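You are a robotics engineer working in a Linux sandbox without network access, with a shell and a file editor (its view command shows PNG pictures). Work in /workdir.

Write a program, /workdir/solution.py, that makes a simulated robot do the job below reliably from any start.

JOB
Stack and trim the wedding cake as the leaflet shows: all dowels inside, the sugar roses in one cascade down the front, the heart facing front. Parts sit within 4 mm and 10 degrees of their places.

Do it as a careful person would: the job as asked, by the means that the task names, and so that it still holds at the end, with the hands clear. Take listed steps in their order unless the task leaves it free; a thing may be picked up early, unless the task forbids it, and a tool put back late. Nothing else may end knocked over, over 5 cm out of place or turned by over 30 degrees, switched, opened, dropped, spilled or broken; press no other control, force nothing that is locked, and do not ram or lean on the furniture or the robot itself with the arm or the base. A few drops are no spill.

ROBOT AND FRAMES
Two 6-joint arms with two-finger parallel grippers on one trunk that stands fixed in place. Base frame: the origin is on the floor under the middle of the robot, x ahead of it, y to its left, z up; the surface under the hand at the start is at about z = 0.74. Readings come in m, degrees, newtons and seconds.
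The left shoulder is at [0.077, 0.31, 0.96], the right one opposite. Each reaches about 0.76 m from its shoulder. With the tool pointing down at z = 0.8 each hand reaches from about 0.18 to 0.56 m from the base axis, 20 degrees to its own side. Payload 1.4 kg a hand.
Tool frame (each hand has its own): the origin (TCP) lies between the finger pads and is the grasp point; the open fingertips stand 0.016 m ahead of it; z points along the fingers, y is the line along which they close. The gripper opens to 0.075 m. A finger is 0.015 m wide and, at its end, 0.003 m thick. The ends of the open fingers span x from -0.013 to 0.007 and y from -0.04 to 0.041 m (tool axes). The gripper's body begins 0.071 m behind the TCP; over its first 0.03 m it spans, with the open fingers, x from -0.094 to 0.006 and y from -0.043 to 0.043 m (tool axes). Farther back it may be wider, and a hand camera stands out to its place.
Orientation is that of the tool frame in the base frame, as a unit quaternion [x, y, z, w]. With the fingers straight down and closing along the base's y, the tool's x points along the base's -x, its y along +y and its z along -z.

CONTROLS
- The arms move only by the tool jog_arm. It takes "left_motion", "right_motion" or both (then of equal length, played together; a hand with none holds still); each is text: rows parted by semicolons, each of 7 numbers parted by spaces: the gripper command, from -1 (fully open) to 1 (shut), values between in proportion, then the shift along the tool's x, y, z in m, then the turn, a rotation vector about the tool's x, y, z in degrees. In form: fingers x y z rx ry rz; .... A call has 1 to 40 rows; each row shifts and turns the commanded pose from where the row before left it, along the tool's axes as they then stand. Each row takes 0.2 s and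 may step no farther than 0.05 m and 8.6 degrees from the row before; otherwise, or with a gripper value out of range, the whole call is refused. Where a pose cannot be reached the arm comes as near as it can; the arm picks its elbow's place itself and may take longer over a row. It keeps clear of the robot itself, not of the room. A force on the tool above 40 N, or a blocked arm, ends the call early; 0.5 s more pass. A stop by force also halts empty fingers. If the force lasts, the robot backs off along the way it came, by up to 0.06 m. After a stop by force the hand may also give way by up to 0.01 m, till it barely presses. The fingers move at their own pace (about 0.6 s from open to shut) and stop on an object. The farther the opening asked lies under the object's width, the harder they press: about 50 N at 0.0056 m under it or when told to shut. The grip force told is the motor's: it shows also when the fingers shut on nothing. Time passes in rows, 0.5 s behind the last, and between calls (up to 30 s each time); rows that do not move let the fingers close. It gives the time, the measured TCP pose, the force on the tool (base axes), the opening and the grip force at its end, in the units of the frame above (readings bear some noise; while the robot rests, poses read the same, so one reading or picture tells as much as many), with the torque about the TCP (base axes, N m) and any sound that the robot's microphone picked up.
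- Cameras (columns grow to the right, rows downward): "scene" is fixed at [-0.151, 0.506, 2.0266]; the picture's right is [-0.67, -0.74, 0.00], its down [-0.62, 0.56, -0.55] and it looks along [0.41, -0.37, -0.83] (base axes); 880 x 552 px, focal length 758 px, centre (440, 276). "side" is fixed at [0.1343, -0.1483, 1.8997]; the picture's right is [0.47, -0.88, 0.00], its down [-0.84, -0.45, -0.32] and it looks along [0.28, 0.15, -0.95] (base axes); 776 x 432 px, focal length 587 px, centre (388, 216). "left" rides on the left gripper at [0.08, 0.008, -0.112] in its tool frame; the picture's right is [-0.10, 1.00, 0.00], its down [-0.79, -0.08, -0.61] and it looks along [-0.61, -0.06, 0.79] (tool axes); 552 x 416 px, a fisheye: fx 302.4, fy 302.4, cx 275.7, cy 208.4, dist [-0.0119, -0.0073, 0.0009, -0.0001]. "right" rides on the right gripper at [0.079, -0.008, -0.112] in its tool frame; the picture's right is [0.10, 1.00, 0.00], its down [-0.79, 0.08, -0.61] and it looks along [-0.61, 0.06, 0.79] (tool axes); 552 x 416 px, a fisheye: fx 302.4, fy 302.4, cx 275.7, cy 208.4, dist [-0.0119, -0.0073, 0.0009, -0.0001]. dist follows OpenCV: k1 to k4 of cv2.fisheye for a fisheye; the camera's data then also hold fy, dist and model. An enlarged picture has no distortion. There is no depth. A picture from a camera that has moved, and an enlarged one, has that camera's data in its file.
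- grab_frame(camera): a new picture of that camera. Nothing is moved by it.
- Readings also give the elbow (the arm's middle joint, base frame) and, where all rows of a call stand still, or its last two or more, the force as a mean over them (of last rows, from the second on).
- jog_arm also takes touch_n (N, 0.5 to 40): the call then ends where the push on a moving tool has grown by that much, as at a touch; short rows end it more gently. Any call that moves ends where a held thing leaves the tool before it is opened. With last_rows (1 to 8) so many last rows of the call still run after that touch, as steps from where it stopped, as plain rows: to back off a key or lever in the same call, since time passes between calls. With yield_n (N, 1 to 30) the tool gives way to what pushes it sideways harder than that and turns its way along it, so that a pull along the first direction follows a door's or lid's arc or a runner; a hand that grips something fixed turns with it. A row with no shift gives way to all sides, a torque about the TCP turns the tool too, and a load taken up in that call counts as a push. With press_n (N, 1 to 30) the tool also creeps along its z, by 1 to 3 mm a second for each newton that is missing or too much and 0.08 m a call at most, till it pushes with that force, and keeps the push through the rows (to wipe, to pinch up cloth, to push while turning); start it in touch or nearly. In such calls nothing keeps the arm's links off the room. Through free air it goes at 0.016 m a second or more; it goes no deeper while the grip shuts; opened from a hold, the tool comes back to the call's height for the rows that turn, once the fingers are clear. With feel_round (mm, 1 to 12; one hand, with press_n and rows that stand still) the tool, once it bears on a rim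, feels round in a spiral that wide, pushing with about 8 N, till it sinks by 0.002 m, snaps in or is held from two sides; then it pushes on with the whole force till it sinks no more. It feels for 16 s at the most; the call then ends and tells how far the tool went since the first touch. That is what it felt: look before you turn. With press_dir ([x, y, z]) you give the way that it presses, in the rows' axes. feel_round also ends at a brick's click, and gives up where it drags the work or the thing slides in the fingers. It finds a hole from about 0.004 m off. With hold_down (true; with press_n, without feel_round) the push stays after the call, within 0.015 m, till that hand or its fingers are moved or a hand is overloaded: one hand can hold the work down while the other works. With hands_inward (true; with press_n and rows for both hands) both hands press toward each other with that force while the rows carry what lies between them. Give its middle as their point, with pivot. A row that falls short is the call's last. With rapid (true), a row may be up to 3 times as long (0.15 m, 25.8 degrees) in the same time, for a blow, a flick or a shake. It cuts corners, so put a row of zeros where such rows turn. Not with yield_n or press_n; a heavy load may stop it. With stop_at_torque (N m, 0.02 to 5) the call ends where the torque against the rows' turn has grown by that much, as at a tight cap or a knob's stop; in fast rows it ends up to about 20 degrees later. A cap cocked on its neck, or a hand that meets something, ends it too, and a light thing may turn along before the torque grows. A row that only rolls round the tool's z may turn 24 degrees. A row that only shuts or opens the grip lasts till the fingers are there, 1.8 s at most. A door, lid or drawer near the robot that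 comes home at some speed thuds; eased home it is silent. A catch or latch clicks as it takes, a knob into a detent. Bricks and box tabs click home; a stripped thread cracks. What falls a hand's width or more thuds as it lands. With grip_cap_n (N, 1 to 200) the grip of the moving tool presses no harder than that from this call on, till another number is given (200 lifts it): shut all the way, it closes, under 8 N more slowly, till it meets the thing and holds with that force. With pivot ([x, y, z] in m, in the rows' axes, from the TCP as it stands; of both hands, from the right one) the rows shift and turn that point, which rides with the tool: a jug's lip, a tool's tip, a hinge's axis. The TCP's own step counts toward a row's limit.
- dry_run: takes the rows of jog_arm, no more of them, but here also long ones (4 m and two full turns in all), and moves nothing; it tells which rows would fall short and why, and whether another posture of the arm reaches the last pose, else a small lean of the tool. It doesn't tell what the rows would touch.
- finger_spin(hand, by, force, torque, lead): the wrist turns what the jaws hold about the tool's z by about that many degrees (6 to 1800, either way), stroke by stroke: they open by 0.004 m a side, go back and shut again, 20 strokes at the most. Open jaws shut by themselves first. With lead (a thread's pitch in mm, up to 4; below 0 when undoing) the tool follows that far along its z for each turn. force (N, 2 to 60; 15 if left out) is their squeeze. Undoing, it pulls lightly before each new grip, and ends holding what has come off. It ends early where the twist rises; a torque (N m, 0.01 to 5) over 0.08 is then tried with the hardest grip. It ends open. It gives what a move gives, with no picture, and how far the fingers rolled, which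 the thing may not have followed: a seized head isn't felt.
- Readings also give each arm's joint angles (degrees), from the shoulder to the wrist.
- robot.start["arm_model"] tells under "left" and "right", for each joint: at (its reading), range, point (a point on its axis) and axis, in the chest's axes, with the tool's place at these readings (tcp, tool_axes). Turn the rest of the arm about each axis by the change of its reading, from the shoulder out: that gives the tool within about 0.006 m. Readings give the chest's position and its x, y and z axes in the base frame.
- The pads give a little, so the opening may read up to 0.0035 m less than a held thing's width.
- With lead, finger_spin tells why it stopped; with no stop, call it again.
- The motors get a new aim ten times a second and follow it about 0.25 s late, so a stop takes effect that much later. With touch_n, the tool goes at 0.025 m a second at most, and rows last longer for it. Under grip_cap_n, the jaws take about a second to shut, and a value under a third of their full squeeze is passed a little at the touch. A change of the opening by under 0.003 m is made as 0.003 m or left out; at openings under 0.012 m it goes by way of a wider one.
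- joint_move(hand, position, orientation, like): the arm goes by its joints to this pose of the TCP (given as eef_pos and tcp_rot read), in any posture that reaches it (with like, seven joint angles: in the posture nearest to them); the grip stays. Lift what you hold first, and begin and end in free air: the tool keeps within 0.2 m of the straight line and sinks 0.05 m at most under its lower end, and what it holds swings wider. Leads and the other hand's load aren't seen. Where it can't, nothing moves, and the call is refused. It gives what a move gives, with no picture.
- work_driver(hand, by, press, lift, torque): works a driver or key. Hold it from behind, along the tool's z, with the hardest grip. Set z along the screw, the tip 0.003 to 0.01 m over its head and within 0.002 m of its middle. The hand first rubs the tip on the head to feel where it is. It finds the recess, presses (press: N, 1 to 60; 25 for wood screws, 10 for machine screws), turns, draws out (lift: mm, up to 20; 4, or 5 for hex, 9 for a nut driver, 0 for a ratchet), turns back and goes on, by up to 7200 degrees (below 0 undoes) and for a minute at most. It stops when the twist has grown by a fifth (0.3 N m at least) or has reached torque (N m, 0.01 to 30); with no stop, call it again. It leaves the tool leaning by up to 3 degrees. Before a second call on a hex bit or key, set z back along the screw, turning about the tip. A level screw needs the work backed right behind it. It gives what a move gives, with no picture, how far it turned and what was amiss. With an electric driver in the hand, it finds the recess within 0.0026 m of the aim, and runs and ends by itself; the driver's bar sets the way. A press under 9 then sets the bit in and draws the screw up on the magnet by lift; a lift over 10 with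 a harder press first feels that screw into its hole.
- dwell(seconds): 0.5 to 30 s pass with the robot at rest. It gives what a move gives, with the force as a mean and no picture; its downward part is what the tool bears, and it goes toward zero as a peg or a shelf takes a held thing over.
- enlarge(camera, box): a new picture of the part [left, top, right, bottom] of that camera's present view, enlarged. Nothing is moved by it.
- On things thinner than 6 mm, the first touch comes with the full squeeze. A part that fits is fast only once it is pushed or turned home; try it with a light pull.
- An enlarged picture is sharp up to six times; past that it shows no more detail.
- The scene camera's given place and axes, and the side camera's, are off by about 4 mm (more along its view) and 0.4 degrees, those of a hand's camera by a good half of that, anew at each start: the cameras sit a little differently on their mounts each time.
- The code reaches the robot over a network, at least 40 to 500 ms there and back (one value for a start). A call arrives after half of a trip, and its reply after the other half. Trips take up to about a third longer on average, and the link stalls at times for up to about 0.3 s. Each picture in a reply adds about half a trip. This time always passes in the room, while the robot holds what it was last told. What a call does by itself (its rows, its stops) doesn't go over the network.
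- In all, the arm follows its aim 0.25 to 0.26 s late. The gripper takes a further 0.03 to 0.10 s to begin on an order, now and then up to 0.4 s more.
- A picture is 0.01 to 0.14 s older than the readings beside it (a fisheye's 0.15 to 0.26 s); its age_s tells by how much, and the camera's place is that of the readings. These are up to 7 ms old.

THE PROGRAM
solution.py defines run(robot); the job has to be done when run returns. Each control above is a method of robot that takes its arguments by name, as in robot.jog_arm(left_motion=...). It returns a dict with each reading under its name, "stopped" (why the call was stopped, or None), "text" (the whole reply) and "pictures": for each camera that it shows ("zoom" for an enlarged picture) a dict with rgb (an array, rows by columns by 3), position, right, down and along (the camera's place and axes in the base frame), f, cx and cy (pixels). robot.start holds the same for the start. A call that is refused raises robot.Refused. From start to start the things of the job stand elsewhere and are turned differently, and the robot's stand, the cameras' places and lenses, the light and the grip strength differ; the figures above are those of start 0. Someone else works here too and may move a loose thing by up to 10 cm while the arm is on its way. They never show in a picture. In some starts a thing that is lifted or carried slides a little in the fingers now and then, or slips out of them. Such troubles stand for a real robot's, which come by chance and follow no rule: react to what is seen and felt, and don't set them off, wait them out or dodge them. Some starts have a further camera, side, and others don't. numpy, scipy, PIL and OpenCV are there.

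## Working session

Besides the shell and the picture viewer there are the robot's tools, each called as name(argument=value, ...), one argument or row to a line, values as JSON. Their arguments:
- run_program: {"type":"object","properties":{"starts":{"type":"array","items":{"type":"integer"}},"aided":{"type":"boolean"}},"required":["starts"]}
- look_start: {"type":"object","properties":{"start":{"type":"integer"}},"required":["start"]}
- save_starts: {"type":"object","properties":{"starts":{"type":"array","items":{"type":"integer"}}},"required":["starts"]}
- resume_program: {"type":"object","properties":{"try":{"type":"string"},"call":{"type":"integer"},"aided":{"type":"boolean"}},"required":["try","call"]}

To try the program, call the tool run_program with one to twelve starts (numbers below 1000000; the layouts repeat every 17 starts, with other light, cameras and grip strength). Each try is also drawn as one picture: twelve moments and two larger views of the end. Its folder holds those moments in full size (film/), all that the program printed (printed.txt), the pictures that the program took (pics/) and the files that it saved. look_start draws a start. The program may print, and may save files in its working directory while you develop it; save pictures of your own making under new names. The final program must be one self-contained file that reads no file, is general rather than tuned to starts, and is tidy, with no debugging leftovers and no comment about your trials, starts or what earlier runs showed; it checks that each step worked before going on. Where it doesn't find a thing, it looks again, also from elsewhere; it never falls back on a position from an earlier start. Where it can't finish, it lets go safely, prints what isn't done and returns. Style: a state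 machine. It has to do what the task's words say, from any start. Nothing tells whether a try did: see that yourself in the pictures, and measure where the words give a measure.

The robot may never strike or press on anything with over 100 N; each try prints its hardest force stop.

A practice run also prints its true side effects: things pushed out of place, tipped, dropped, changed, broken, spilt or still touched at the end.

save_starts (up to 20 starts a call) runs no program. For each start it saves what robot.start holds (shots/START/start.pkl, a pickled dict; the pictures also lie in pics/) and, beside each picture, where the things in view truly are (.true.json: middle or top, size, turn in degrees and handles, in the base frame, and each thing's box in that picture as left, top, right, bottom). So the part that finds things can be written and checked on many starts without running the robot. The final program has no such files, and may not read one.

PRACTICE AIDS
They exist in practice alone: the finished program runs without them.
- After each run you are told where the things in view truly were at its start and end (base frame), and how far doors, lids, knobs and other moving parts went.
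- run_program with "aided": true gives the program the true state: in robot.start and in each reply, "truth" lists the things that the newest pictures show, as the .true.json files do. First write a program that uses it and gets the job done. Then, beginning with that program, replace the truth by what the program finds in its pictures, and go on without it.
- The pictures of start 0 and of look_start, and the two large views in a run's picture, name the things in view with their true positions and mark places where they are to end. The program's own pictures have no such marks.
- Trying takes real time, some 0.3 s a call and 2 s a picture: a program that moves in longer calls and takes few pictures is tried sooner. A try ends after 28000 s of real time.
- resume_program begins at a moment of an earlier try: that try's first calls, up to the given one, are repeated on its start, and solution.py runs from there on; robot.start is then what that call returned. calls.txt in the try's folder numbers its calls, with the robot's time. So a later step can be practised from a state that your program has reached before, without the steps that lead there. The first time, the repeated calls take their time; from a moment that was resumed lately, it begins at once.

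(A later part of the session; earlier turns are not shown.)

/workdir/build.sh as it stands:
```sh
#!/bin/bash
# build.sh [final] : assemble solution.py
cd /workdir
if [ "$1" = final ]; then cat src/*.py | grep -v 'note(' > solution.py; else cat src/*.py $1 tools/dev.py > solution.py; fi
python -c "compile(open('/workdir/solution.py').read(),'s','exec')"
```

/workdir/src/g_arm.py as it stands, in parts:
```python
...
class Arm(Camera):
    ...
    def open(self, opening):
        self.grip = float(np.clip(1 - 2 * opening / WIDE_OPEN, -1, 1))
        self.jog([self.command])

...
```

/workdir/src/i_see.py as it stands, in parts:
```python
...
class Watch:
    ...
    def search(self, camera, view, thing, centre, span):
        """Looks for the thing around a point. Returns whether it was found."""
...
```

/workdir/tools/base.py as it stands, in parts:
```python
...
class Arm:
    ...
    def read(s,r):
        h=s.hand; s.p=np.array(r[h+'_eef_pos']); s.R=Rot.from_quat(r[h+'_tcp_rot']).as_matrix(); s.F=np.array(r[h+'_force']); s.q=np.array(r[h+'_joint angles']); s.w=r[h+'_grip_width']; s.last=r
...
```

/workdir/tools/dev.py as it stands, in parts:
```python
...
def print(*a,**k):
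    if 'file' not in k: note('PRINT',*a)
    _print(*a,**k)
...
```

run_program(
  starts=[1153,1170,1187,1204,1205,1206,1207,1208,1209,1210,1211,1212],
)

```text
start 1153: the program ran to its end; ended at 213 s after 133 calls; force stops 0; side effects: none; picture: runs/061_start1153/film.png
truly, at the start (base frame, m): long dowel middle [0.598, 0.313, 0.786], turned -97.0 degrees; long dowel middle [0.592, 0.263, 0.786], turned -97.0 degrees; long dowel middle [0.585, 0.213, 0.786], turned -97.0 degrees; long dowel middle [0.579, 0.164, 0.786], turned -97.0 degrees; medium cake tier middle [0.352, 0.265, 0.786], turned 6.0 degrees; short dowel middle [0.545, 0.294, 0.777], turned -97.0 degrees; short dowel middle [0.539, 0.245, 0.777], turned -97.0 degrees; short dowel middle [0.532, 0.195, 0.777], turned -97.0 degrees; small cake tier middle [0.764, -0.307, 0.78], turned -170.0 degrees; blue sugar rose middle [0.557, -0.225, 0.775], turned -89.0 degrees; pink sugar rose middle [0.558, -0.285, 0.775], turned -89.0 degrees; blue sugar rose middle [0.559, -0.345, 0.775], turned -89.0 degrees; pink sugar rose middle [0.503, -0.256, 0.775], turned -89.0 degrees; blue sugar rose middle [0.504, -0.316, 0.775], turned -89.0 degrees; heart topper middle [0.414, -0.312, 0.78], turned 125.0 degrees; sugar flower block middle [0.531, -0.285, 0.754], turned -89.0 degrees
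truly, at the end (base frame, m): long dowel middle [0.598, 0.313, 0.786], turned -97.0 degrees; long dowel middle [0.592, 0.263, 0.786], turned -97.0 degrees; long dowel middle [0.585, 0.213, 0.786], turned -97.0 degrees; long dowel middle [0.579, 0.164, 0.786], turned -97.0 degrees; medium cake tier middle [0.45, -0.05, 0.896], turned -90.0 degrees; short dowel middle [0.545, 0.294, 0.777], turned -97.0 degrees; short dowel middle [0.539, 0.245, 0.777], turned -97.0 degrees; short dowel middle [0.532, 0.195, 0.777], turned -97.0 degrees; small cake tier middle [0.45, -0.05, 0.952], turned -89.0 degrees; blue sugar rose middle [0.557, -0.225, 0.775], turned -89.0 degrees; pink sugar rose middle [0.558, -0.285, 0.775], turned -89.0 degrees; blue sugar rose middle [0.559, -0.345, 0.775], turned -89.0 degrees; pink sugar rose middle [0.503, -0.256, 0.775], turned -89.0 degrees; blue sugar rose middle [0.504, -0.316, 0.775], turned -89.0 degrees; heart topper middle [0.414, -0.312, 0.78], turned 125.0 degrees; sugar flower block middle [0.531, -0.285, 0.754], turned -89.0 degrees
The cake is finished.

start 1170: the program ran to its end; ended at 302 s after 169 calls; force stops 0; side effects: none; picture: runs/061_start1170/film.png
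truly, at the start (base frame, m): long dowel middle [0.598, 0.313, 0.786], turned -97.0 degrees; long dowel middle [0.592, 0.263, 0.786], turned -97.0 degrees; long dowel middle [0.585, 0.213, 0.786], turned -97.0 degrees; long dowel middle [0.579, 0.164, 0.786], turned -97.0 degrees; medium cake tier middle [0.352, 0.265, 0.786], turned 6.0 degrees; short dowel middle [0.545, 0.294, 0.777], turned -97.0 degrees; short dowel middle [0.539, 0.245, 0.777], turned -97.0 degrees; short dowel middle [0.532, 0.195, 0.777], turned -97.0 degrees; small cake tier middle [0.764, -0.307, 0.78], turned -170.0 degrees; blue sugar rose middle [0.557, -0.225, 0.775], turned -89.0 degrees; pink sugar rose middle [0.558, -0.285, 0.775], turned -89.0 degrees; blue sugar rose middle [0.559, -0.345, 0.775], turned -89.0 degrees; pink sugar rose middle [0.503, -0.256, 0.775], turned -89.0 degrees; blue sugar rose middle [0.504, -0.316, 0.775], turned -89.0 degrees; heart topper middle [0.414, -0.312, 0.78], turned 125.0 degrees; sugar flower block middle [0.531, -0.285, 0.754], turned -89.0 degrees
truly, at the end (base frame, m): long dowel middle [0.598, 0.313, 0.786], turned -97.0 degrees; long dowel middle [0.592, 0.263, 0.786], turned -97.0 degrees; long dowel middle [0.585, 0.213, 0.786], turned -97.0 degrees; long dowel middle [0.579, 0.164, 0.786], turned -97.0 degrees; medium cake tier middle [0.45, -0.05, 0.896], turned -91.0 degrees; short dowel middle [0.545, 0.294, 0.777], turned -97.0 degrees; short dowel middle [0.539, 0.245, 0.777], turned -97.0 degrees; short dowel middle [0.532, 0.195, 0.777], turned -97.0 degrees; small cake tier middle [0.45, -0.05, 0.952], turned -92.0 degrees; blue sugar rose middle [0.557, -0.225, 0.775], turned -89.0 degrees; pink sugar rose middle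 [0.558, -0.285, 0.775], turned -89.0 degrees; blue sugar rose middle [0.559, -0.345, 0.775], turned -89.0 degrees; pink sugar rose middle [0.503, -0.256, 0.775], turned -89.0 degrees; blue sugar rose middle [0.504, -0.316, 0.775], turned -89.0 degrees; heart topper middle [0.414, -0.312, 0.78], turned 125.0 degrees; sugar flower block middle [0.531, -0.285, 0.754], turned -89.0 degrees
The cake is finished.

start 1187: the program ran to its end; ended at 320 s after 171 calls; force stops 0; side effects: none; picture: runs/061_start1187/film.png
truly, at the start (base frame, m): long dowel middle [0.598, 0.313, 0.786], turned -97.0 degrees; long dowel middle [0.592, 0.263, 0.786], turned -97.0 degrees; long dowel middle [0.585, 0.213, 0.786], turned -97.0 degrees; long dowel middle [0.579, 0.164, 0.786], turned -97.0 degrees; medium cake tier middle [0.352, 0.265, 0.786], turned 6.0 degrees; short dowel middle [0.545, 0.294, 0.777], turned -97.0 degrees; short dowel middle [0.539, 0.245, 0.777], turned -97.0 degrees; short dowel middle [0.532, 0.195, 0.777], turned -97.0 degrees; small cake tier middle [0.764, -0.307, 0.78], turned -170.0 degrees; blue sugar rose middle [0.557, -0.225, 0.775], turned -89.0 degrees; pink sugar rose middle [0.558, -0.285, 0.775], turned -89.0 degrees; blue sugar rose middle [0.559, -0.345, 0.775], turned -89.0 degrees; pink sugar rose middle [0.503, -0.256, 0.775], turned -89.0 degrees; blue sugar rose middle [0.504, -0.316, 0.775], turned -89.0 degrees; heart topper middle [0.414, -0.312, 0.78], turned 125.0 degrees; sugar flower block middle [0.531, -0.285, 0.754], turned -89.0 degrees
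truly, at the end (base frame, m): long dowel middle [0.598, 0.313, 0.786], turned -97.0 degrees; long dowel middle [0.592, 0.263, 0.786], turned -97.0 degrees; long dowel middle [0.585, 0.213, 0.786], turned -97.0 degrees; long dowel middle [0.579, 0.164, 0.786], turned -97.0 degrees; medium cake tier middle [0.45, -0.05, 0.896], turned -91.0 degrees; short dowel middle [0.545, 0.294, 0.777], turned -97.0 degrees; short dowel middle [0.539, 0.245, 0.777], turned -97.0 degrees; short dowel middle [0.532, 0.195, 0.777], turned -97.0 degrees; small cake tier middle [0.45, -0.05, 0.952], turned -92.0 degrees; blue sugar rose middle [0.557, -0.225, 0.775], turned -89.0 degrees; pink sugar rose middle [0.558, -0.285, 0.775], turned -89.0 degrees; blue sugar rose middle [0.559, -0.345, 0.775], turned -89.0 degrees; pink sugar rose middle [0.503, -0.256, 0.775], turned -89.0 degrees; blue sugar rose middle [0.504, -0.316, 0.775], turned -89.0 degrees; heart topper middle [0.414, -0.312, 0.78], turned 125.0 degrees; sugar flower block middle [0.531, -0.285, 0.754], turned -89.0 degrees
In step 'set_down': the small tier has slipped out of the fingers.
The cake is finished.

start 1204: the program ran to its end; ended at 236 s after 148 calls; force stops 0; side effects: none; picture: runs/061_start1204/film.png
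truly, at the start (base frame, m): long dowel middle [0.598, 0.313, 0.786], turned -97.0 degrees; long dowel middle [0.592, 0.263, 0.786], turned -97.0 degrees; long dowel middle [0.585, 0.213, 0.786], turned -97.0 degrees; long dowel middle [0.579, 0.164, 0.786], turned -97.0 degrees; medium cake tier middle [0.352, 0.265, 0.786], turned 6.0 degrees; short dowel middle [0.545, 0.294, 0.777], turned -97.0 degrees; short dowel middle [0.539, 0.245, 0.777], turned -97.0 degrees; short dowel middle [0.532, 0.195, 0.777], turned -97.0 degrees; small cake tier middle [0.764, -0.307, 0.78], turned -170.0 degrees; blue sugar rose middle [0.557, -0.225, 0.775], turned -89.0 degrees; pink sugar rose middle [0.558, -0.285, 0.775], turned -89.0 degrees; blue sugar rose middle [0.559, -0.345, 0.775], turned -89.0 degrees; pink sugar rose middle [0.503, -0.256, 0.775], turned -89.0 degrees; blue sugar rose middle [0.504, -0.316, 0.775], turned -89.0 degrees; heart topper middle [0.414, -0.312, 0.78], turned 125.0 degrees; sugar flower block middle [0.531, -0.285, 0.754], turned -89.0 degrees
truly, at the end (base frame, m): long dowel middle [0.598, 0.313, 0.786], turned -97.0 degrees; long dowel middle [0.592, 0.263, 0.786], turned -97.0 degrees; long dowel middle [0.585, 0.213, 0.786], turned -97.0 degrees; long dowel middle [0.579, 0.164, 0.786], turned -97.0 degrees; medium cake tier middle [0.45, -0.05, 0.896], turned -91.0 degrees; short dowel middle [0.545, 0.294, 0.777], turned -97.0 degrees; short dowel middle [0.539, 0.245, 0.777], turned -97.0 degrees; short dowel middle [0.532, 0.195, 0.777], turned -97.0 degrees; small cake tier middle [0.45, -0.05, 0.952], turned -89.0 degrees; blue sugar rose middle [0.557, -0.225, 0.775], turned -89.0 degrees; pink sugar rose middle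 [0.558, -0.285, 0.775], turned -89.0 degrees; blue sugar rose middle [0.559, -0.345, 0.775], turned -89.0 degrees; pink sugar rose middle [0.503, -0.256, 0.775], turned -89.0 degrees; blue sugar rose middle [0.504, -0.316, 0.775], turned -89.0 degrees; heart topper middle [0.414, -0.312, 0.78], turned 125.0 degrees; sugar flower block middle [0.531, -0.285, 0.754], turned -89.0 degrees
The cake is finished.

start 1205: the program ran to its end; ended at 160 s after 111 calls; force stops 0; side effects: none; picture: runs/061_start1205/film.png
truly, at the start (base frame, m): long dowel middle [0.555, 0.382, 0.786], turned -70.0 degrees; long dowel middle [0.572, 0.335, 0.786], turned -70.0 degrees; long dowel middle [0.588, 0.288, 0.786], turned -70.0 degrees; long dowel middle [0.605, 0.241, 0.786], turned -70.0 degrees; medium cake tier middle [0.373, 0.23, 0.786], turned -109.0 degrees; short dowel middle [0.516, 0.341, 0.777], turned -70.0 degrees; short dowel middle [0.533, 0.294, 0.777], turned -70.0 degrees; short dowel middle [0.55, 0.247, 0.777], turned -70.0 degrees; small cake tier middle [0.318, -0.101, 0.78], turned -5.0 degrees; blue sugar rose middle [0.491, -0.2, 0.775], turned -81.0 degrees; pink sugar rose middle [0.5, -0.26, 0.775], turned -81.0 degrees; blue sugar rose middle [0.51, -0.319, 0.775], turned -81.0 degrees; pink sugar rose middle [0.442, -0.239, 0.775], turned -81.0 degrees; blue sugar rose middle [0.452, -0.298, 0.775], turned -81.0 degrees; heart topper middle [0.575, -0.428, 0.78], turned 86.0 degrees; sugar flower block middle [0.474, -0.264, 0.754], turned -81.0 degrees
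truly, at the end (base frame, m): long dowel middle [0.555, 0.382, 0.786], turned -70.0 degrees; long dowel middle [0.572, 0.335, 0.786], turned -70.0 degrees; long dowel middle [0.588, 0.288, 0.786], turned -70.0 degrees; long dowel middle [0.605, 0.241, 0.786], turned -70.0 degrees; medium cake tier middle [0.5, 0.0, 0.896], turned -91.0 degrees; short dowel middle [0.516, 0.341, 0.777], turned -70.0 degrees; short dowel middle [0.533, 0.294, 0.777], turned -70.0 degrees; short dowel middle [0.55, 0.247, 0.777], turned -70.0 degrees; small cake tier middle [0.5, 0.0, 0.952], turned 0.0 degrees; blue sugar rose middle [0.491, -0.2, 0.775], turned -81.0 degrees; pink sugar rose middle [0.5, -0.26, 0.775], turned -81.0 degrees; blue sugar rose middle [0.51, -0.319, 0.775], turned -81.0 degrees; pink sugar rose middle [0.442, -0.239, 0.775], turned -81.0 degrees; blue sugar rose middle [0.452, -0.298, 0.775], turned -81.0 degrees; heart topper middle [0.575, -0.428, 0.78], turned 86.0 degrees; sugar flower block middle [0.474, -0.264, 0.754], turned -81.0 degrees
The cake is finished.

start 1206: the program ran to its end; ended at 196 s after 118 calls; force stops 0; side effects: none; picture: runs/061_start1206/film.png
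truly, at the start (base frame, m): long dowel middle [0.562, 0.363, 0.786], turned -80.0 degrees; long dowel middle [0.571, 0.313, 0.786], turned -80.0 degrees; long dowel middle [0.58, 0.264, 0.786], turned -80.0 degrees; long dowel middle [0.588, 0.215, 0.786], turned -80.0 degrees; medium cake tier middle [0.382, 0.274, 0.786], turned 109.0 degrees; short dowel middle [0.517, 0.329, 0.777], turned -80.0 degrees; short dowel middle [0.526, 0.28, 0.777], turned -80.0 degrees; short dowel middle [0.535, 0.231, 0.777], turned -80.0 degrees; small cake tier middle [0.309, -0.422, 0.78], turned 128.0 degrees; blue sugar rose middle [0.551, -0.231, 0.775], turned -84.0 degrees; pink sugar rose middle [0.557, -0.291, 0.775], turned -84.0 degrees; blue sugar rose middle [0.563, -0.351, 0.775], turned -84.0 degrees; pink sugar rose middle [0.5, -0.267, 0.775], turned -84.0 degrees; blue sugar rose middle [0.506, -0.326, 0.775], turned -84.0 degrees; heart topper middle [0.357, -0.157, 0.78], turned -176.0 degrees; sugar flower block middle [0.53, -0.294, 0.754], turned -84.0 degrees
truly, at the end (base frame, m): long dowel middle [0.562, 0.363, 0.786], turned -80.0 degrees; long dowel middle [0.571, 0.313, 0.786], turned -80.0 degrees; long dowel middle [0.58, 0.264, 0.786], turned -80.0 degrees; long dowel middle [0.588, 0.215, 0.786], turned -80.0 degrees; medium cake tier middle [0.45, 0.0, 0.896], turned -90.0 degrees; short dowel middle [0.517, 0.329, 0.777], turned -80.0 degrees; short dowel middle [0.526, 0.28, 0.777], turned -80.0 degrees; short dowel middle [0.535, 0.231, 0.777], turned -80.0 degrees; small cake tier middle [0.45, 0.0, 0.952], turned -90.0 degrees; blue sugar rose middle [0.551, -0.231, 0.775], turned -84.0 degrees; pink sugar rose middle [0.557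, -0.291, 0.775], turned -84.0 degrees; blue sugar rose middle [0.563, -0.351, 0.775], turned -84.0 degrees; pink sugar rose middle [0.5, -0.267, 0.775], turned -84.0 degrees; blue sugar rose middle [0.506, -0.326, 0.775], turned -84.0 degrees; heart topper middle [0.357, -0.157, 0.78], turned -176.0 degrees; sugar flower block middle [0.53, -0.294, 0.754], turned -84.0 degrees
The cake is finished.

start 1207: the program ran to its end; ended at 240 s after 142 calls; force stops 0; side effects: none; picture: runs/061_start1207/film.png
truly, at the start (base frame, m): long dowel middle [0.578, 0.251, 0.786], turned -82.0 degrees; long dowel middle [0.585, 0.202, 0.786], turned -82.0 degrees; long dowel middle [0.592, 0.152, 0.786], turned -82.0 degrees; long dowel middle [0.599, 0.103, 0.786], turned -82.0 degrees; medium cake tier middle [0.388, 0.21, 0.786], turned 90.0 degrees; short dowel middle [0.532, 0.219, 0.777], turned -82.0 degrees; short dowel middle [0.539, 0.17, 0.777], turned -82.0 degrees; short dowel middle [0.546, 0.12, 0.777], turned -82.0 degrees; small cake tier middle [0.375, -0.352, 0.78], turned -147.0 degrees; blue sugar rose middle [0.599, -0.29, 0.775], turned -96.0 degrees; pink sugar rose middle [0.592, -0.349, 0.775], turned -96.0 degrees; blue sugar rose middle [0.586, -0.409, 0.775], turned -96.0 degrees; pink sugar rose middle [0.542, -0.314, 0.775], turned -96.0 degrees; blue sugar rose middle [0.535, -0.373, 0.775], turned -96.0 degrees; heart topper middle [0.457, -0.537, 0.78], turned 138.0 degrees; sugar flower block middle [0.565, -0.346, 0.754], turned -96.0 degrees
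truly, at the end (base frame, m): long dowel middle [0.578, 0.251, 0.786], turned -82.0 degrees; long dowel middle [0.585, 0.202, 0.786], turned -82.0 degrees; long dowel middle [0.592, 0.152, 0.786], turned -82.0 degrees; long dowel middle [0.599, 0.103, 0.786], turned -82.0 degrees; medium cake tier middle [0.45, -0.1, 0.896], turned -88.0 degrees; short dowel middle [0.532, 0.219, 0.777], turned -82.0 degrees; short dowel middle [0.539, 0.17, 0.777], turned -82.0 degrees; short dowel middle [0.546, 0.12, 0.777], turned -82.0 degrees; small cake tier middle [0.45, -0.1, 0.952], turned -88.0 degrees; blue sugar rose middle [0.599, -0.29, 0.775], turned -96.0 degrees; pink sugar rose middle [0.592, -0.349, 0.775], turned -96.0 degrees; blue sugar rose middle [0.586, -0.409, 0.775], turned -96.0 degrees; pink sugar rose middle [0.542, -0.314, 0.775], turned -96.0 degrees; blue sugar rose middle [0.535, -0.373, 0.775], turned -96.0 degrees; heart topper middle [0.457, -0.537, 0.78], turned 138.0 degrees; sugar flower block middle [0.565, -0.346, 0.754], turned -96.0 degrees
In step 'set_down': the medium tier has slipped out of the fingers.
The cake is finished.

start 1208: the program ran to its end; ended at 141 s after 103 calls; force stops 0; side effects: none; picture: runs/061_start1208/film.png
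truly, at the start (base frame, m): long dowel middle [0.52, 0.478, 0.786], turned -85.0 degrees; long dowel middle [0.524, 0.428, 0.786], turned -85.0 degrees; long dowel middle [0.528, 0.378, 0.786], turned -85.0 degrees; long dowel middle [0.532, 0.328, 0.786], turned -85.0 degrees; medium cake tier middle [0.319, 0.457, 0.786], turned -129.0 degrees; short dowel middle [0.472, 0.449, 0.777], turned -85.0 degrees; short dowel middle [0.476, 0.399, 0.777], turned -85.0 degrees; short dowel middle [0.481, 0.349, 0.777], turned -85.0 degrees; small cake tier middle [0.381, -0.116, 0.78], turned -17.0 degrees; blue sugar rose middle [0.54, -0.088, 0.775], turned -92.0 degrees; pink sugar rose middle [0.538, -0.148, 0.775], turned -92.0 degrees; blue sugar rose middle [0.535, -0.208, 0.775], turned -92.0 degrees; pink sugar rose middle [0.485, -0.116, 0.775], turned -92.0 degrees; blue sugar rose middle [0.482, -0.176, 0.775], turned -92.0 degrees; heart topper middle [0.539, -0.322, 0.78], turned 102.0 degrees; sugar flower block middle [0.511, -0.147, 0.754], turned -92.0 degrees
truly, at the end (base frame, m): long dowel middle [0.52, 0.478, 0.786], turned -85.0 degrees; long dowel middle [0.524, 0.428, 0.786], turned -85.0 degrees; long dowel middle [0.528, 0.378, 0.786], turned -85.0 degrees; long dowel middle [0.532, 0.328, 0.786], turned -85.0 degrees; medium cake tier middle [0.4, 0.1, 0.896], turned -89.0 degrees; short dowel middle [0.472, 0.449, 0.777], turned -85.0 degrees; short dowel middle [0.476, 0.399, 0.777], turned -85.0 degrees; short dowel middle [0.481, 0.349, 0.777], turned -85.0 degrees; small cake tier middle [0.4, 0.1, 0.952], turned 1.0 degrees; blue sugar rose middle [0.54, -0.088, 0.775], turned -92.0 degrees; pink sugar rose middle [0.538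, -0.148, 0.775], turned -92.0 degrees; blue sugar rose middle [0.535, -0.208, 0.775], turned -92.0 degrees; pink sugar rose middle [0.485, -0.116, 0.775], turned -92.0 degrees; blue sugar rose middle [0.482, -0.176, 0.775], turned -92.0 degrees; heart topper middle [0.539, -0.322, 0.78], turned 102.0 degrees; dowel block middle [0.501, 0.401, 0.754], turned -85.0 degrees
The cake is finished.

start 1209: the program ran to its end; ended at 166 s after 123 calls; force stops 0; side effects: none; picture: runs/061_start1209/film.png
truly, at the start (base frame, m): long dowel middle [0.616, 0.224, 0.786], turned -100.0 degrees; long dowel middle [0.607, 0.175, 0.786], turned -100.0 degrees; long dowel middle [0.598, 0.126, 0.786], turned -100.0 degrees; long dowel middle [0.589, 0.077, 0.786], turned -100.0 degrees; medium cake tier middle [0.36, 0.12, 0.786], turned -84.0 degrees; short dowel middle [0.562, 0.208, 0.777], turned -100.0 degrees; short dowel middle [0.554, 0.159, 0.777], turned -100.0 degrees; short dowel middle [0.545, 0.11, 0.777], turned -100.0 degrees; small cake tier middle [0.315, -0.431, 0.78], turned -31.0 degrees; blue sugar rose middle [0.529, -0.319, 0.775], turned -115.0 degrees; pink sugar rose middle [0.504, -0.373, 0.775], turned -115.0 degrees; blue sugar rose middle [0.478, -0.427, 0.775], turned -115.0 degrees; pink sugar rose middle [0.468, -0.323, 0.775], turned -115.0 degrees; blue sugar rose middle [0.442, -0.377, 0.775], turned -115.0 degrees; heart topper middle [0.588, -0.499, 0.78], turned 169.0 degrees; large cake tier middle [0.45, -0.1, 0.81], turned -90.0 degrees
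truly, at the end (base frame, m): long dowel middle [0.616, 0.224, 0.786], turned -100.0 degrees; long dowel middle [0.607, 0.175, 0.786], turned -100.0 degrees; long dowel middle [0.598, 0.126, 0.786], turned -100.0 degrees; long dowel middle [0.589, 0.077, 0.786], turned -100.0 degrees; medium cake tier middle [0.45, -0.1, 0.896], turned -89.0 degrees; short dowel middle [0.562, 0.208, 0.777], turned -100.0 degrees; short dowel middle [0.554, 0.159, 0.777], turned -100.0 degrees; short dowel middle [0.545, 0.11, 0.777], turned -100.0 degrees; small cake tier middle [0.45, -0.101, 0.952], turned 91.0 degrees; blue sugar rose middle [0.529, -0.319, 0.775], turned -115.0 degrees; pink sugar rose middle [0.504, -0.373, 0.775], turned -115.0 degrees; blue sugar rose middle [0.478, -0.427, 0.775], turned -115.0 degrees; pink sugar rose middle [0.468, -0.323, 0.775], turned -115.0 degrees; blue sugar rose middle [0.442, -0.377, 0.775], turned -115.0 degrees; heart topper middle [0.588, -0.499, 0.78], turned 169.0 degrees; sugar flower block middle [0.48, -0.361, 0.754], turned -115.0 degrees
The cake is finished.

start 1210: the program ran to its end; ended at 233 s after 129 calls; force stops 0; side effects: none; picture: runs/061_start1210/film.png
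truly, at the start (base frame, m): long dowel middle [0.512, 0.267, 0.786], turned -76.0 degrees; long dowel middle [0.524, 0.219, 0.786], turned -76.0 degrees; long dowel middle [0.535, 0.17, 0.786], turned -76.0 degrees; long dowel middle [0.547, 0.122, 0.786], turned -76.0 degrees; medium cake tier middle [0.3, 0.215, 0.786], turned 161.0 degrees; short dowel middle [0.469, 0.231, 0.777], turned -76.0 degrees; short dowel middle [0.481, 0.183, 0.777], turned -76.0 degrees; short dowel middle [0.493, 0.134, 0.777], turned -76.0 degrees; small cake tier middle [0.364, -0.358, 0.78], turned 102.0 degrees; blue sugar rose middle [0.545, -0.265, 0.775], turned -81.0 degrees; pink sugar rose middle [0.555, -0.324, 0.775], turned -81.0 degrees; blue sugar rose middle [0.565, -0.383, 0.775], turned -81.0 degrees; pink sugar rose middle [0.497, -0.303, 0.775], turned -81.0 degrees; blue sugar rose middle [0.507, -0.362, 0.775], turned -81.0 degrees; heart topper middle [0.504, -0.502, 0.78], turned -68.0 degrees; sugar flower block middle [0.528, -0.328, 0.754], turned -81.0 degrees
truly, at the end (base frame, m): long dowel middle [0.512, 0.267, 0.786], turned -76.0 degrees; long dowel middle [0.524, 0.219, 0.786], turned -76.0 degrees; long dowel middle [0.535, 0.17, 0.786], turned -76.0 degrees; long dowel middle [0.547, 0.122, 0.786], turned -76.0 degrees; medium cake tier middle [0.4, -0.101, 0.896], turned -91.0 degrees; short dowel middle [0.469, 0.231, 0.777], turned -76.0 degrees; short dowel middle [0.481, 0.183, 0.777], turned -76.0 degrees; short dowel middle [0.493, 0.134, 0.777], turned -76.0 degrees; small cake tier middle [0.4, -0.1, 0.952], turned 178.0 degrees; blue sugar rose middle [0.545, -0.265, 0.775], turned -81.0 degrees; pink sugar rose middle [0.555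, -0.324, 0.775], turned -81.0 degrees; blue sugar rose middle [0.565, -0.383, 0.775], turned -81.0 degrees; pink sugar rose middle [0.497, -0.303, 0.775], turned -81.0 degrees; blue sugar rose middle [0.507, -0.362, 0.775], turned -81.0 degrees; heart topper middle [0.504, -0.502, 0.78], turned -68.0 degrees; sugar flower block middle [0.528, -0.328, 0.754], turned -81.0 degrees
The cake is finished.

start 1211: the program ran to its end; ended at 151 s after 115 calls; force stops 0; side effects: none; picture: runs/061_start1211/film.png
truly, at the start (base frame, m): long dowel middle [0.618, 0.209, 0.786], turned -101.0 degrees; long dowel middle [0.609, 0.16, 0.786], turned -101.0 degrees; long dowel middle [0.6, 0.111, 0.786], turned -101.0 degrees; long dowel middle [0.591, 0.062, 0.786], turned -101.0 degrees; medium cake tier middle [0.323, 0.122, 0.786], turned -16.0 degrees; short dowel middle [0.565, 0.194, 0.777], turned -101.0 degrees; short dowel middle [0.555, 0.144, 0.777], turned -101.0 degrees; short dowel middle [0.546, 0.095, 0.777], turned -101.0 degrees; small cake tier middle [0.505, -0.52, 0.78], turned -160.0 degrees; blue sugar rose middle [0.447, -0.273, 0.775], turned -99.0 degrees; pink sugar rose middle [0.438, -0.332, 0.775], turned -99.0 degrees; blue sugar rose middle [0.429, -0.392, 0.775], turned -99.0 degrees; pink sugar rose middle [0.389, -0.295, 0.775], turned -99.0 degrees; blue sugar rose middle [0.38, -0.354, 0.775], turned -99.0 degrees; heart topper middle [0.602, -0.362, 0.78], turned -16.0 degrees; sugar flower block middle [0.412, -0.328, 0.754], turned -99.0 degrees
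truly, at the end (base frame, m): long dowel middle [0.618, 0.209, 0.786], turned -101.0 degrees; long dowel middle [0.609, 0.16, 0.786], turned -101.0 degrees; long dowel middle [0.6, 0.111, 0.786], turned -101.0 degrees; long dowel middle [0.591, 0.062, 0.786], turned -101.0 degrees; medium cake tier middle [0.45, -0.1, 0.896], turned -89.0 degrees; short dowel middle [0.565, 0.194, 0.777], turned -101.0 degrees; short dowel middle [0.555, 0.144, 0.777], turned -101.0 degrees; short dowel middle [0.546, 0.095, 0.777], turned -101.0 degrees; small cake tier middle [0.45, -0.1, 0.952], turned -89.0 degrees; blue sugar rose middle [0.447, -0.273, 0.775], turned -99.0 degrees; pink sugar rose middle [0.438, -0.332, 0.775], turned -99.0 degrees; blue sugar rose middle [0.429, -0.392, 0.775], turned -99.0 degrees; pink sugar rose middle [0.389, -0.295, 0.775], turned -99.0 degrees; blue sugar rose middle [0.38, -0.354, 0.775], turned -99.0 degrees; heart topper middle [0.602, -0.362, 0.78], turned -16.0 degrees; sugar flower block middle [0.412, -0.328, 0.754], turned -99.0 degrees
The cake is finished.

start 1212: the program ran to its end; ended at 138 s after 106 calls; force stops 0; side effects: none; picture: runs/061_start1212/film.png
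truly, at the start (base frame, m): long dowel middle [0.589, 0.253, 0.786], turned -88.0 degrees; long dowel middle [0.59, 0.203, 0.786], turned -88.0 degrees; long dowel middle [0.592, 0.153, 0.786], turned -88.0 degrees; long dowel middle [0.593, 0.103, 0.786], turned -88.0 degrees; medium cake tier middle [0.38, 0.254, 0.786], turned -130.0 degrees; short dowel middle [0.54, 0.227, 0.777], turned -88.0 degrees; short dowel middle [0.541, 0.177, 0.777], turned -88.0 degrees; short dowel middle [0.542, 0.127, 0.777], turned -88.0 degrees; small cake tier middle [0.309, -0.436, 0.78], turned -84.0 degrees; blue sugar rose middle [0.591, -0.295, 0.775], turned -104.0 degrees; pink sugar rose middle [0.576, -0.353, 0.775], turned -104.0 degrees; blue sugar rose middle [0.561, -0.411, 0.775], turned -104.0 degrees; pink sugar rose middle [0.531, -0.31, 0.775], turned -104.0 degrees; blue sugar rose middle [0.516, -0.368, 0.775], turned -104.0 degrees; heart topper middle [0.384, -0.337, 0.78], turned -122.0 degrees; large cake tier middle [0.45, -0.1, 0.81], turned -90.0 degrees
truly, at the end (base frame, m): long dowel middle [0.589, 0.253, 0.786], turned -88.0 degrees; long dowel middle [0.59, 0.203, 0.786], turned -88.0 degrees; long dowel middle [0.592, 0.153, 0.786], turned -88.0 degrees; long dowel middle [0.593, 0.103, 0.786], turned -88.0 degrees; medium cake tier middle [0.45, -0.1, 0.896], turned -92.0 degrees; short dowel middle [0.54, 0.227, 0.777], turned -88.0 degrees; short dowel middle [0.541, 0.177, 0.777], turned -88.0 degrees; short dowel middle [0.542, 0.127, 0.777], turned -88.0 degrees; small cake tier middle [0.45, -0.1, 0.952], turned -2.0 degrees; blue sugar rose middle [0.591, -0.295, 0.775], turned -104.0 degrees; pink sugar rose middle [0.576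, -0.353, 0.775], turned -104.0 degrees; blue sugar rose middle [0.561, -0.411, 0.775], turned -104.0 degrees; pink sugar rose middle [0.531, -0.31, 0.775], turned -104.0 degrees; blue sugar rose middle [0.516, -0.368, 0.775], turned -104.0 degrees; heart topper middle [0.384, -0.337, 0.78], turned -122.0 degrees; sugar flower block middle [0.55, -0.346, 0.754], turned -104.0 degrees
The cake is finished.
```

```bash
cd /workdir; grep -h -E "PEG|dents" runs/061_*/log.txt | cut -c1-90 | paste - - | cut -c1-170 | head -40; for r in runs/061_*; do python - $r <<'EOF'
import sys,re
L=open(sys.argv[1]+'/log.txt').read().splitlines(); st=None; out=[]
for l in L:
    m=re.search(r'===== (\w+)',l)
    if m:
        if st=='enter' and (len(out)>1 or m.group(1)!='release'): print(sys.argv[1][-4:],' | '.join(out),'->',m.group(1))
        st=m.group(1); out=[]
    m=re.search(r'\] miss (.*)',l)
    if m: out.append(m.group(1))
EOF
done
```

```text
[ 56    76] dents [ 98.2 100.3] [ 98.5 100. ] q 0.95	[ 61   108] PEG 99.9 -> 99.9 q 0.96 [100. 100.] [ 99.7 100.4]
[ 87   151] PEG 15.0 -> 14.8 q 0.98 [99.7 96.7] [99.5 99.6]	[ 90   155] PEG 14.4 -> 14.7 q 0.96 [99.5 99.6] [100.   99.5]
[131   205] dents [100.2  96.4] [100.   96.5] q 0.96	[ 74   121] dents [ 97.6 100.1] [ 97.7 100. ] q 0.95
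[ 79   157] PEG 99.8 -> 100.2 q 0.99 [100. 100.] [ 99.9 100.4]	[115   218] PEG 15.6 -> 15.5 q 0.97 [99.9 97.3] [98.9 98.6]
[118   224] PEG 15.7 -> 15.5 q 0.95 [98.9 98.6] [99.7 98.5]	[167   292] dents [100.3  96. ] [99.9 96.1] q 0.92
[ 52    82] dents [97.9 99.9] [98.  99.8] q 0.96	[ 57   116] PEG 9.1 -> 10.4 q 0.93 [100. 100.] [100.4 100.2]
[ 93   189] PEG 5.8 -> 5.3 q 0.96 [ 97.3 100. ] [99.6 99.9]	[119   240] PEG 75.4 -> 75.1 q 0.99 [97.3 99.9] [98.4 99.1]
[122   244] PEG 75.5 -> 75.2 q 0.99 [98.4 99.1] [98.3 99.1]	[169   311] dents [100.2  97.4] [99.9 97.5] q 0.94
[ 64    87] dents [ 97.8 100.1] [97.9 99.9] q 0.98	[ 69   123] PEG 9.5 -> 9.5 q 0.99 [100. 100.] [100.4  99.3]
[ 94   162] PEG 67.3 -> 76.2 q 0.95 [99.3 97.9] [97. 99.]	[ 97   167] PEG 77.4 -> 76.5 q 0.86 [97. 99.] [98.3 98.7]
[146   227] dents [99.6 97.1] [99.7 96.6] q 0.94	[ 58    82] dents [ 98.1 100. ] [ 97.9 100.1] q 0.96
[ 62    91] PEG -3.7 -> -4.1 q 0.99 [100. 100.] [100.4 100.3]	[109   151] dents [100.  100.6] [100.1 100.2] q 0.92
[ 73   116] dents [99.8 99.8] [99.4 99.9] q 0.97	[ 78   132] PEG 37.5 -> 38.9 q 0.94 [100. 100.] [100.3 100.2]
[116   187] dents [100.2  98.9] [100.1  99. ] q 0.93	[ 99   175] dents [100.2  98.7] [100.2  98.2] q 0.97
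[103   185] PEG 34.4 -> 34.3 q 0.92 [100. 100.] [100.3 100.5]	[140   231] dents [100.3  99. ] [100.1  99.1] q 0.95
[ 56    72] dents [98.2 99.1] [99.7 98.7] q 0.92	[ 60    83] PEG -17.9 -> -18.1 q 0.96 [100. 100.] [100.5 100.4]
[101   133] dents [97.9 99.8] [97.8 99.8] q 0.88	[ 66    81] dents [100.   98.6] [100.1  97.9] q 0.97
[ 70    93] PEG 57.4 -> 57.5 q 0.97 [100. 100.] [101.  100.5]	[ 73    96] PEG 58.4 -> 57.6 q 0.97 [100. 100.] [100.9 100.5]
[121   158] dents [100.1  97.9] [100.   98.3] q 0.95	[ 80   146] dents [100.2 100. ] [100.2  99.7] q 0.94
[ 84   158] PEG 12.6 -> 12.3 q 0.97 [100. 100.] [100.3 100.5]	[127   223] dents [100.4  98.7] [100.1  99.1] q 0.93
[ 60    77] dents [99.4 98.9] [99.8 98.7] q 0.94	[ 64    86] PEG 20.1 -> 19.7 q 0.98 [100. 100.] [100.3 100.3]
[113   142] dents [100.3  98.2] [100.2  98.1] q 0.91	[ 65    76] dents [ 98.5 100.3] [ 98.4 100.1] q 0.95
[ 70    88] PEG 6.1 -> 5.7 q 0.96 [100. 100.] [100.2  99.8]	[104   130] dents [100.3 100. ] [100.2 100. ] q 0.95
1204 [ 1.7 -1.3  0.1] tilt 0.3 yaw -0.6 | [-1.1  0.2  3.2] tilt 0.3 yaw -0.5 -> align
1211 [ 0.7 -0.8 -2. ] tilt 2.6 yaw 1.8 | [ 0.4 -0.7 -1.7] tilt 0.4 yaw -1.6 -> release
1212 [ 0.1 -0.4 -1.8] tilt 3.2 yaw -1.1 | [ 0.4  0.  -1.8] tilt 1.5 yaw -0.8 -> release
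```

```bash
cd /workdir; rm -rf src_old/v33; cp -r src src_old/v33; ./build.sh final; python tools/lint.py
```

```text
never read: []
undefined: set() 1842 lines
```

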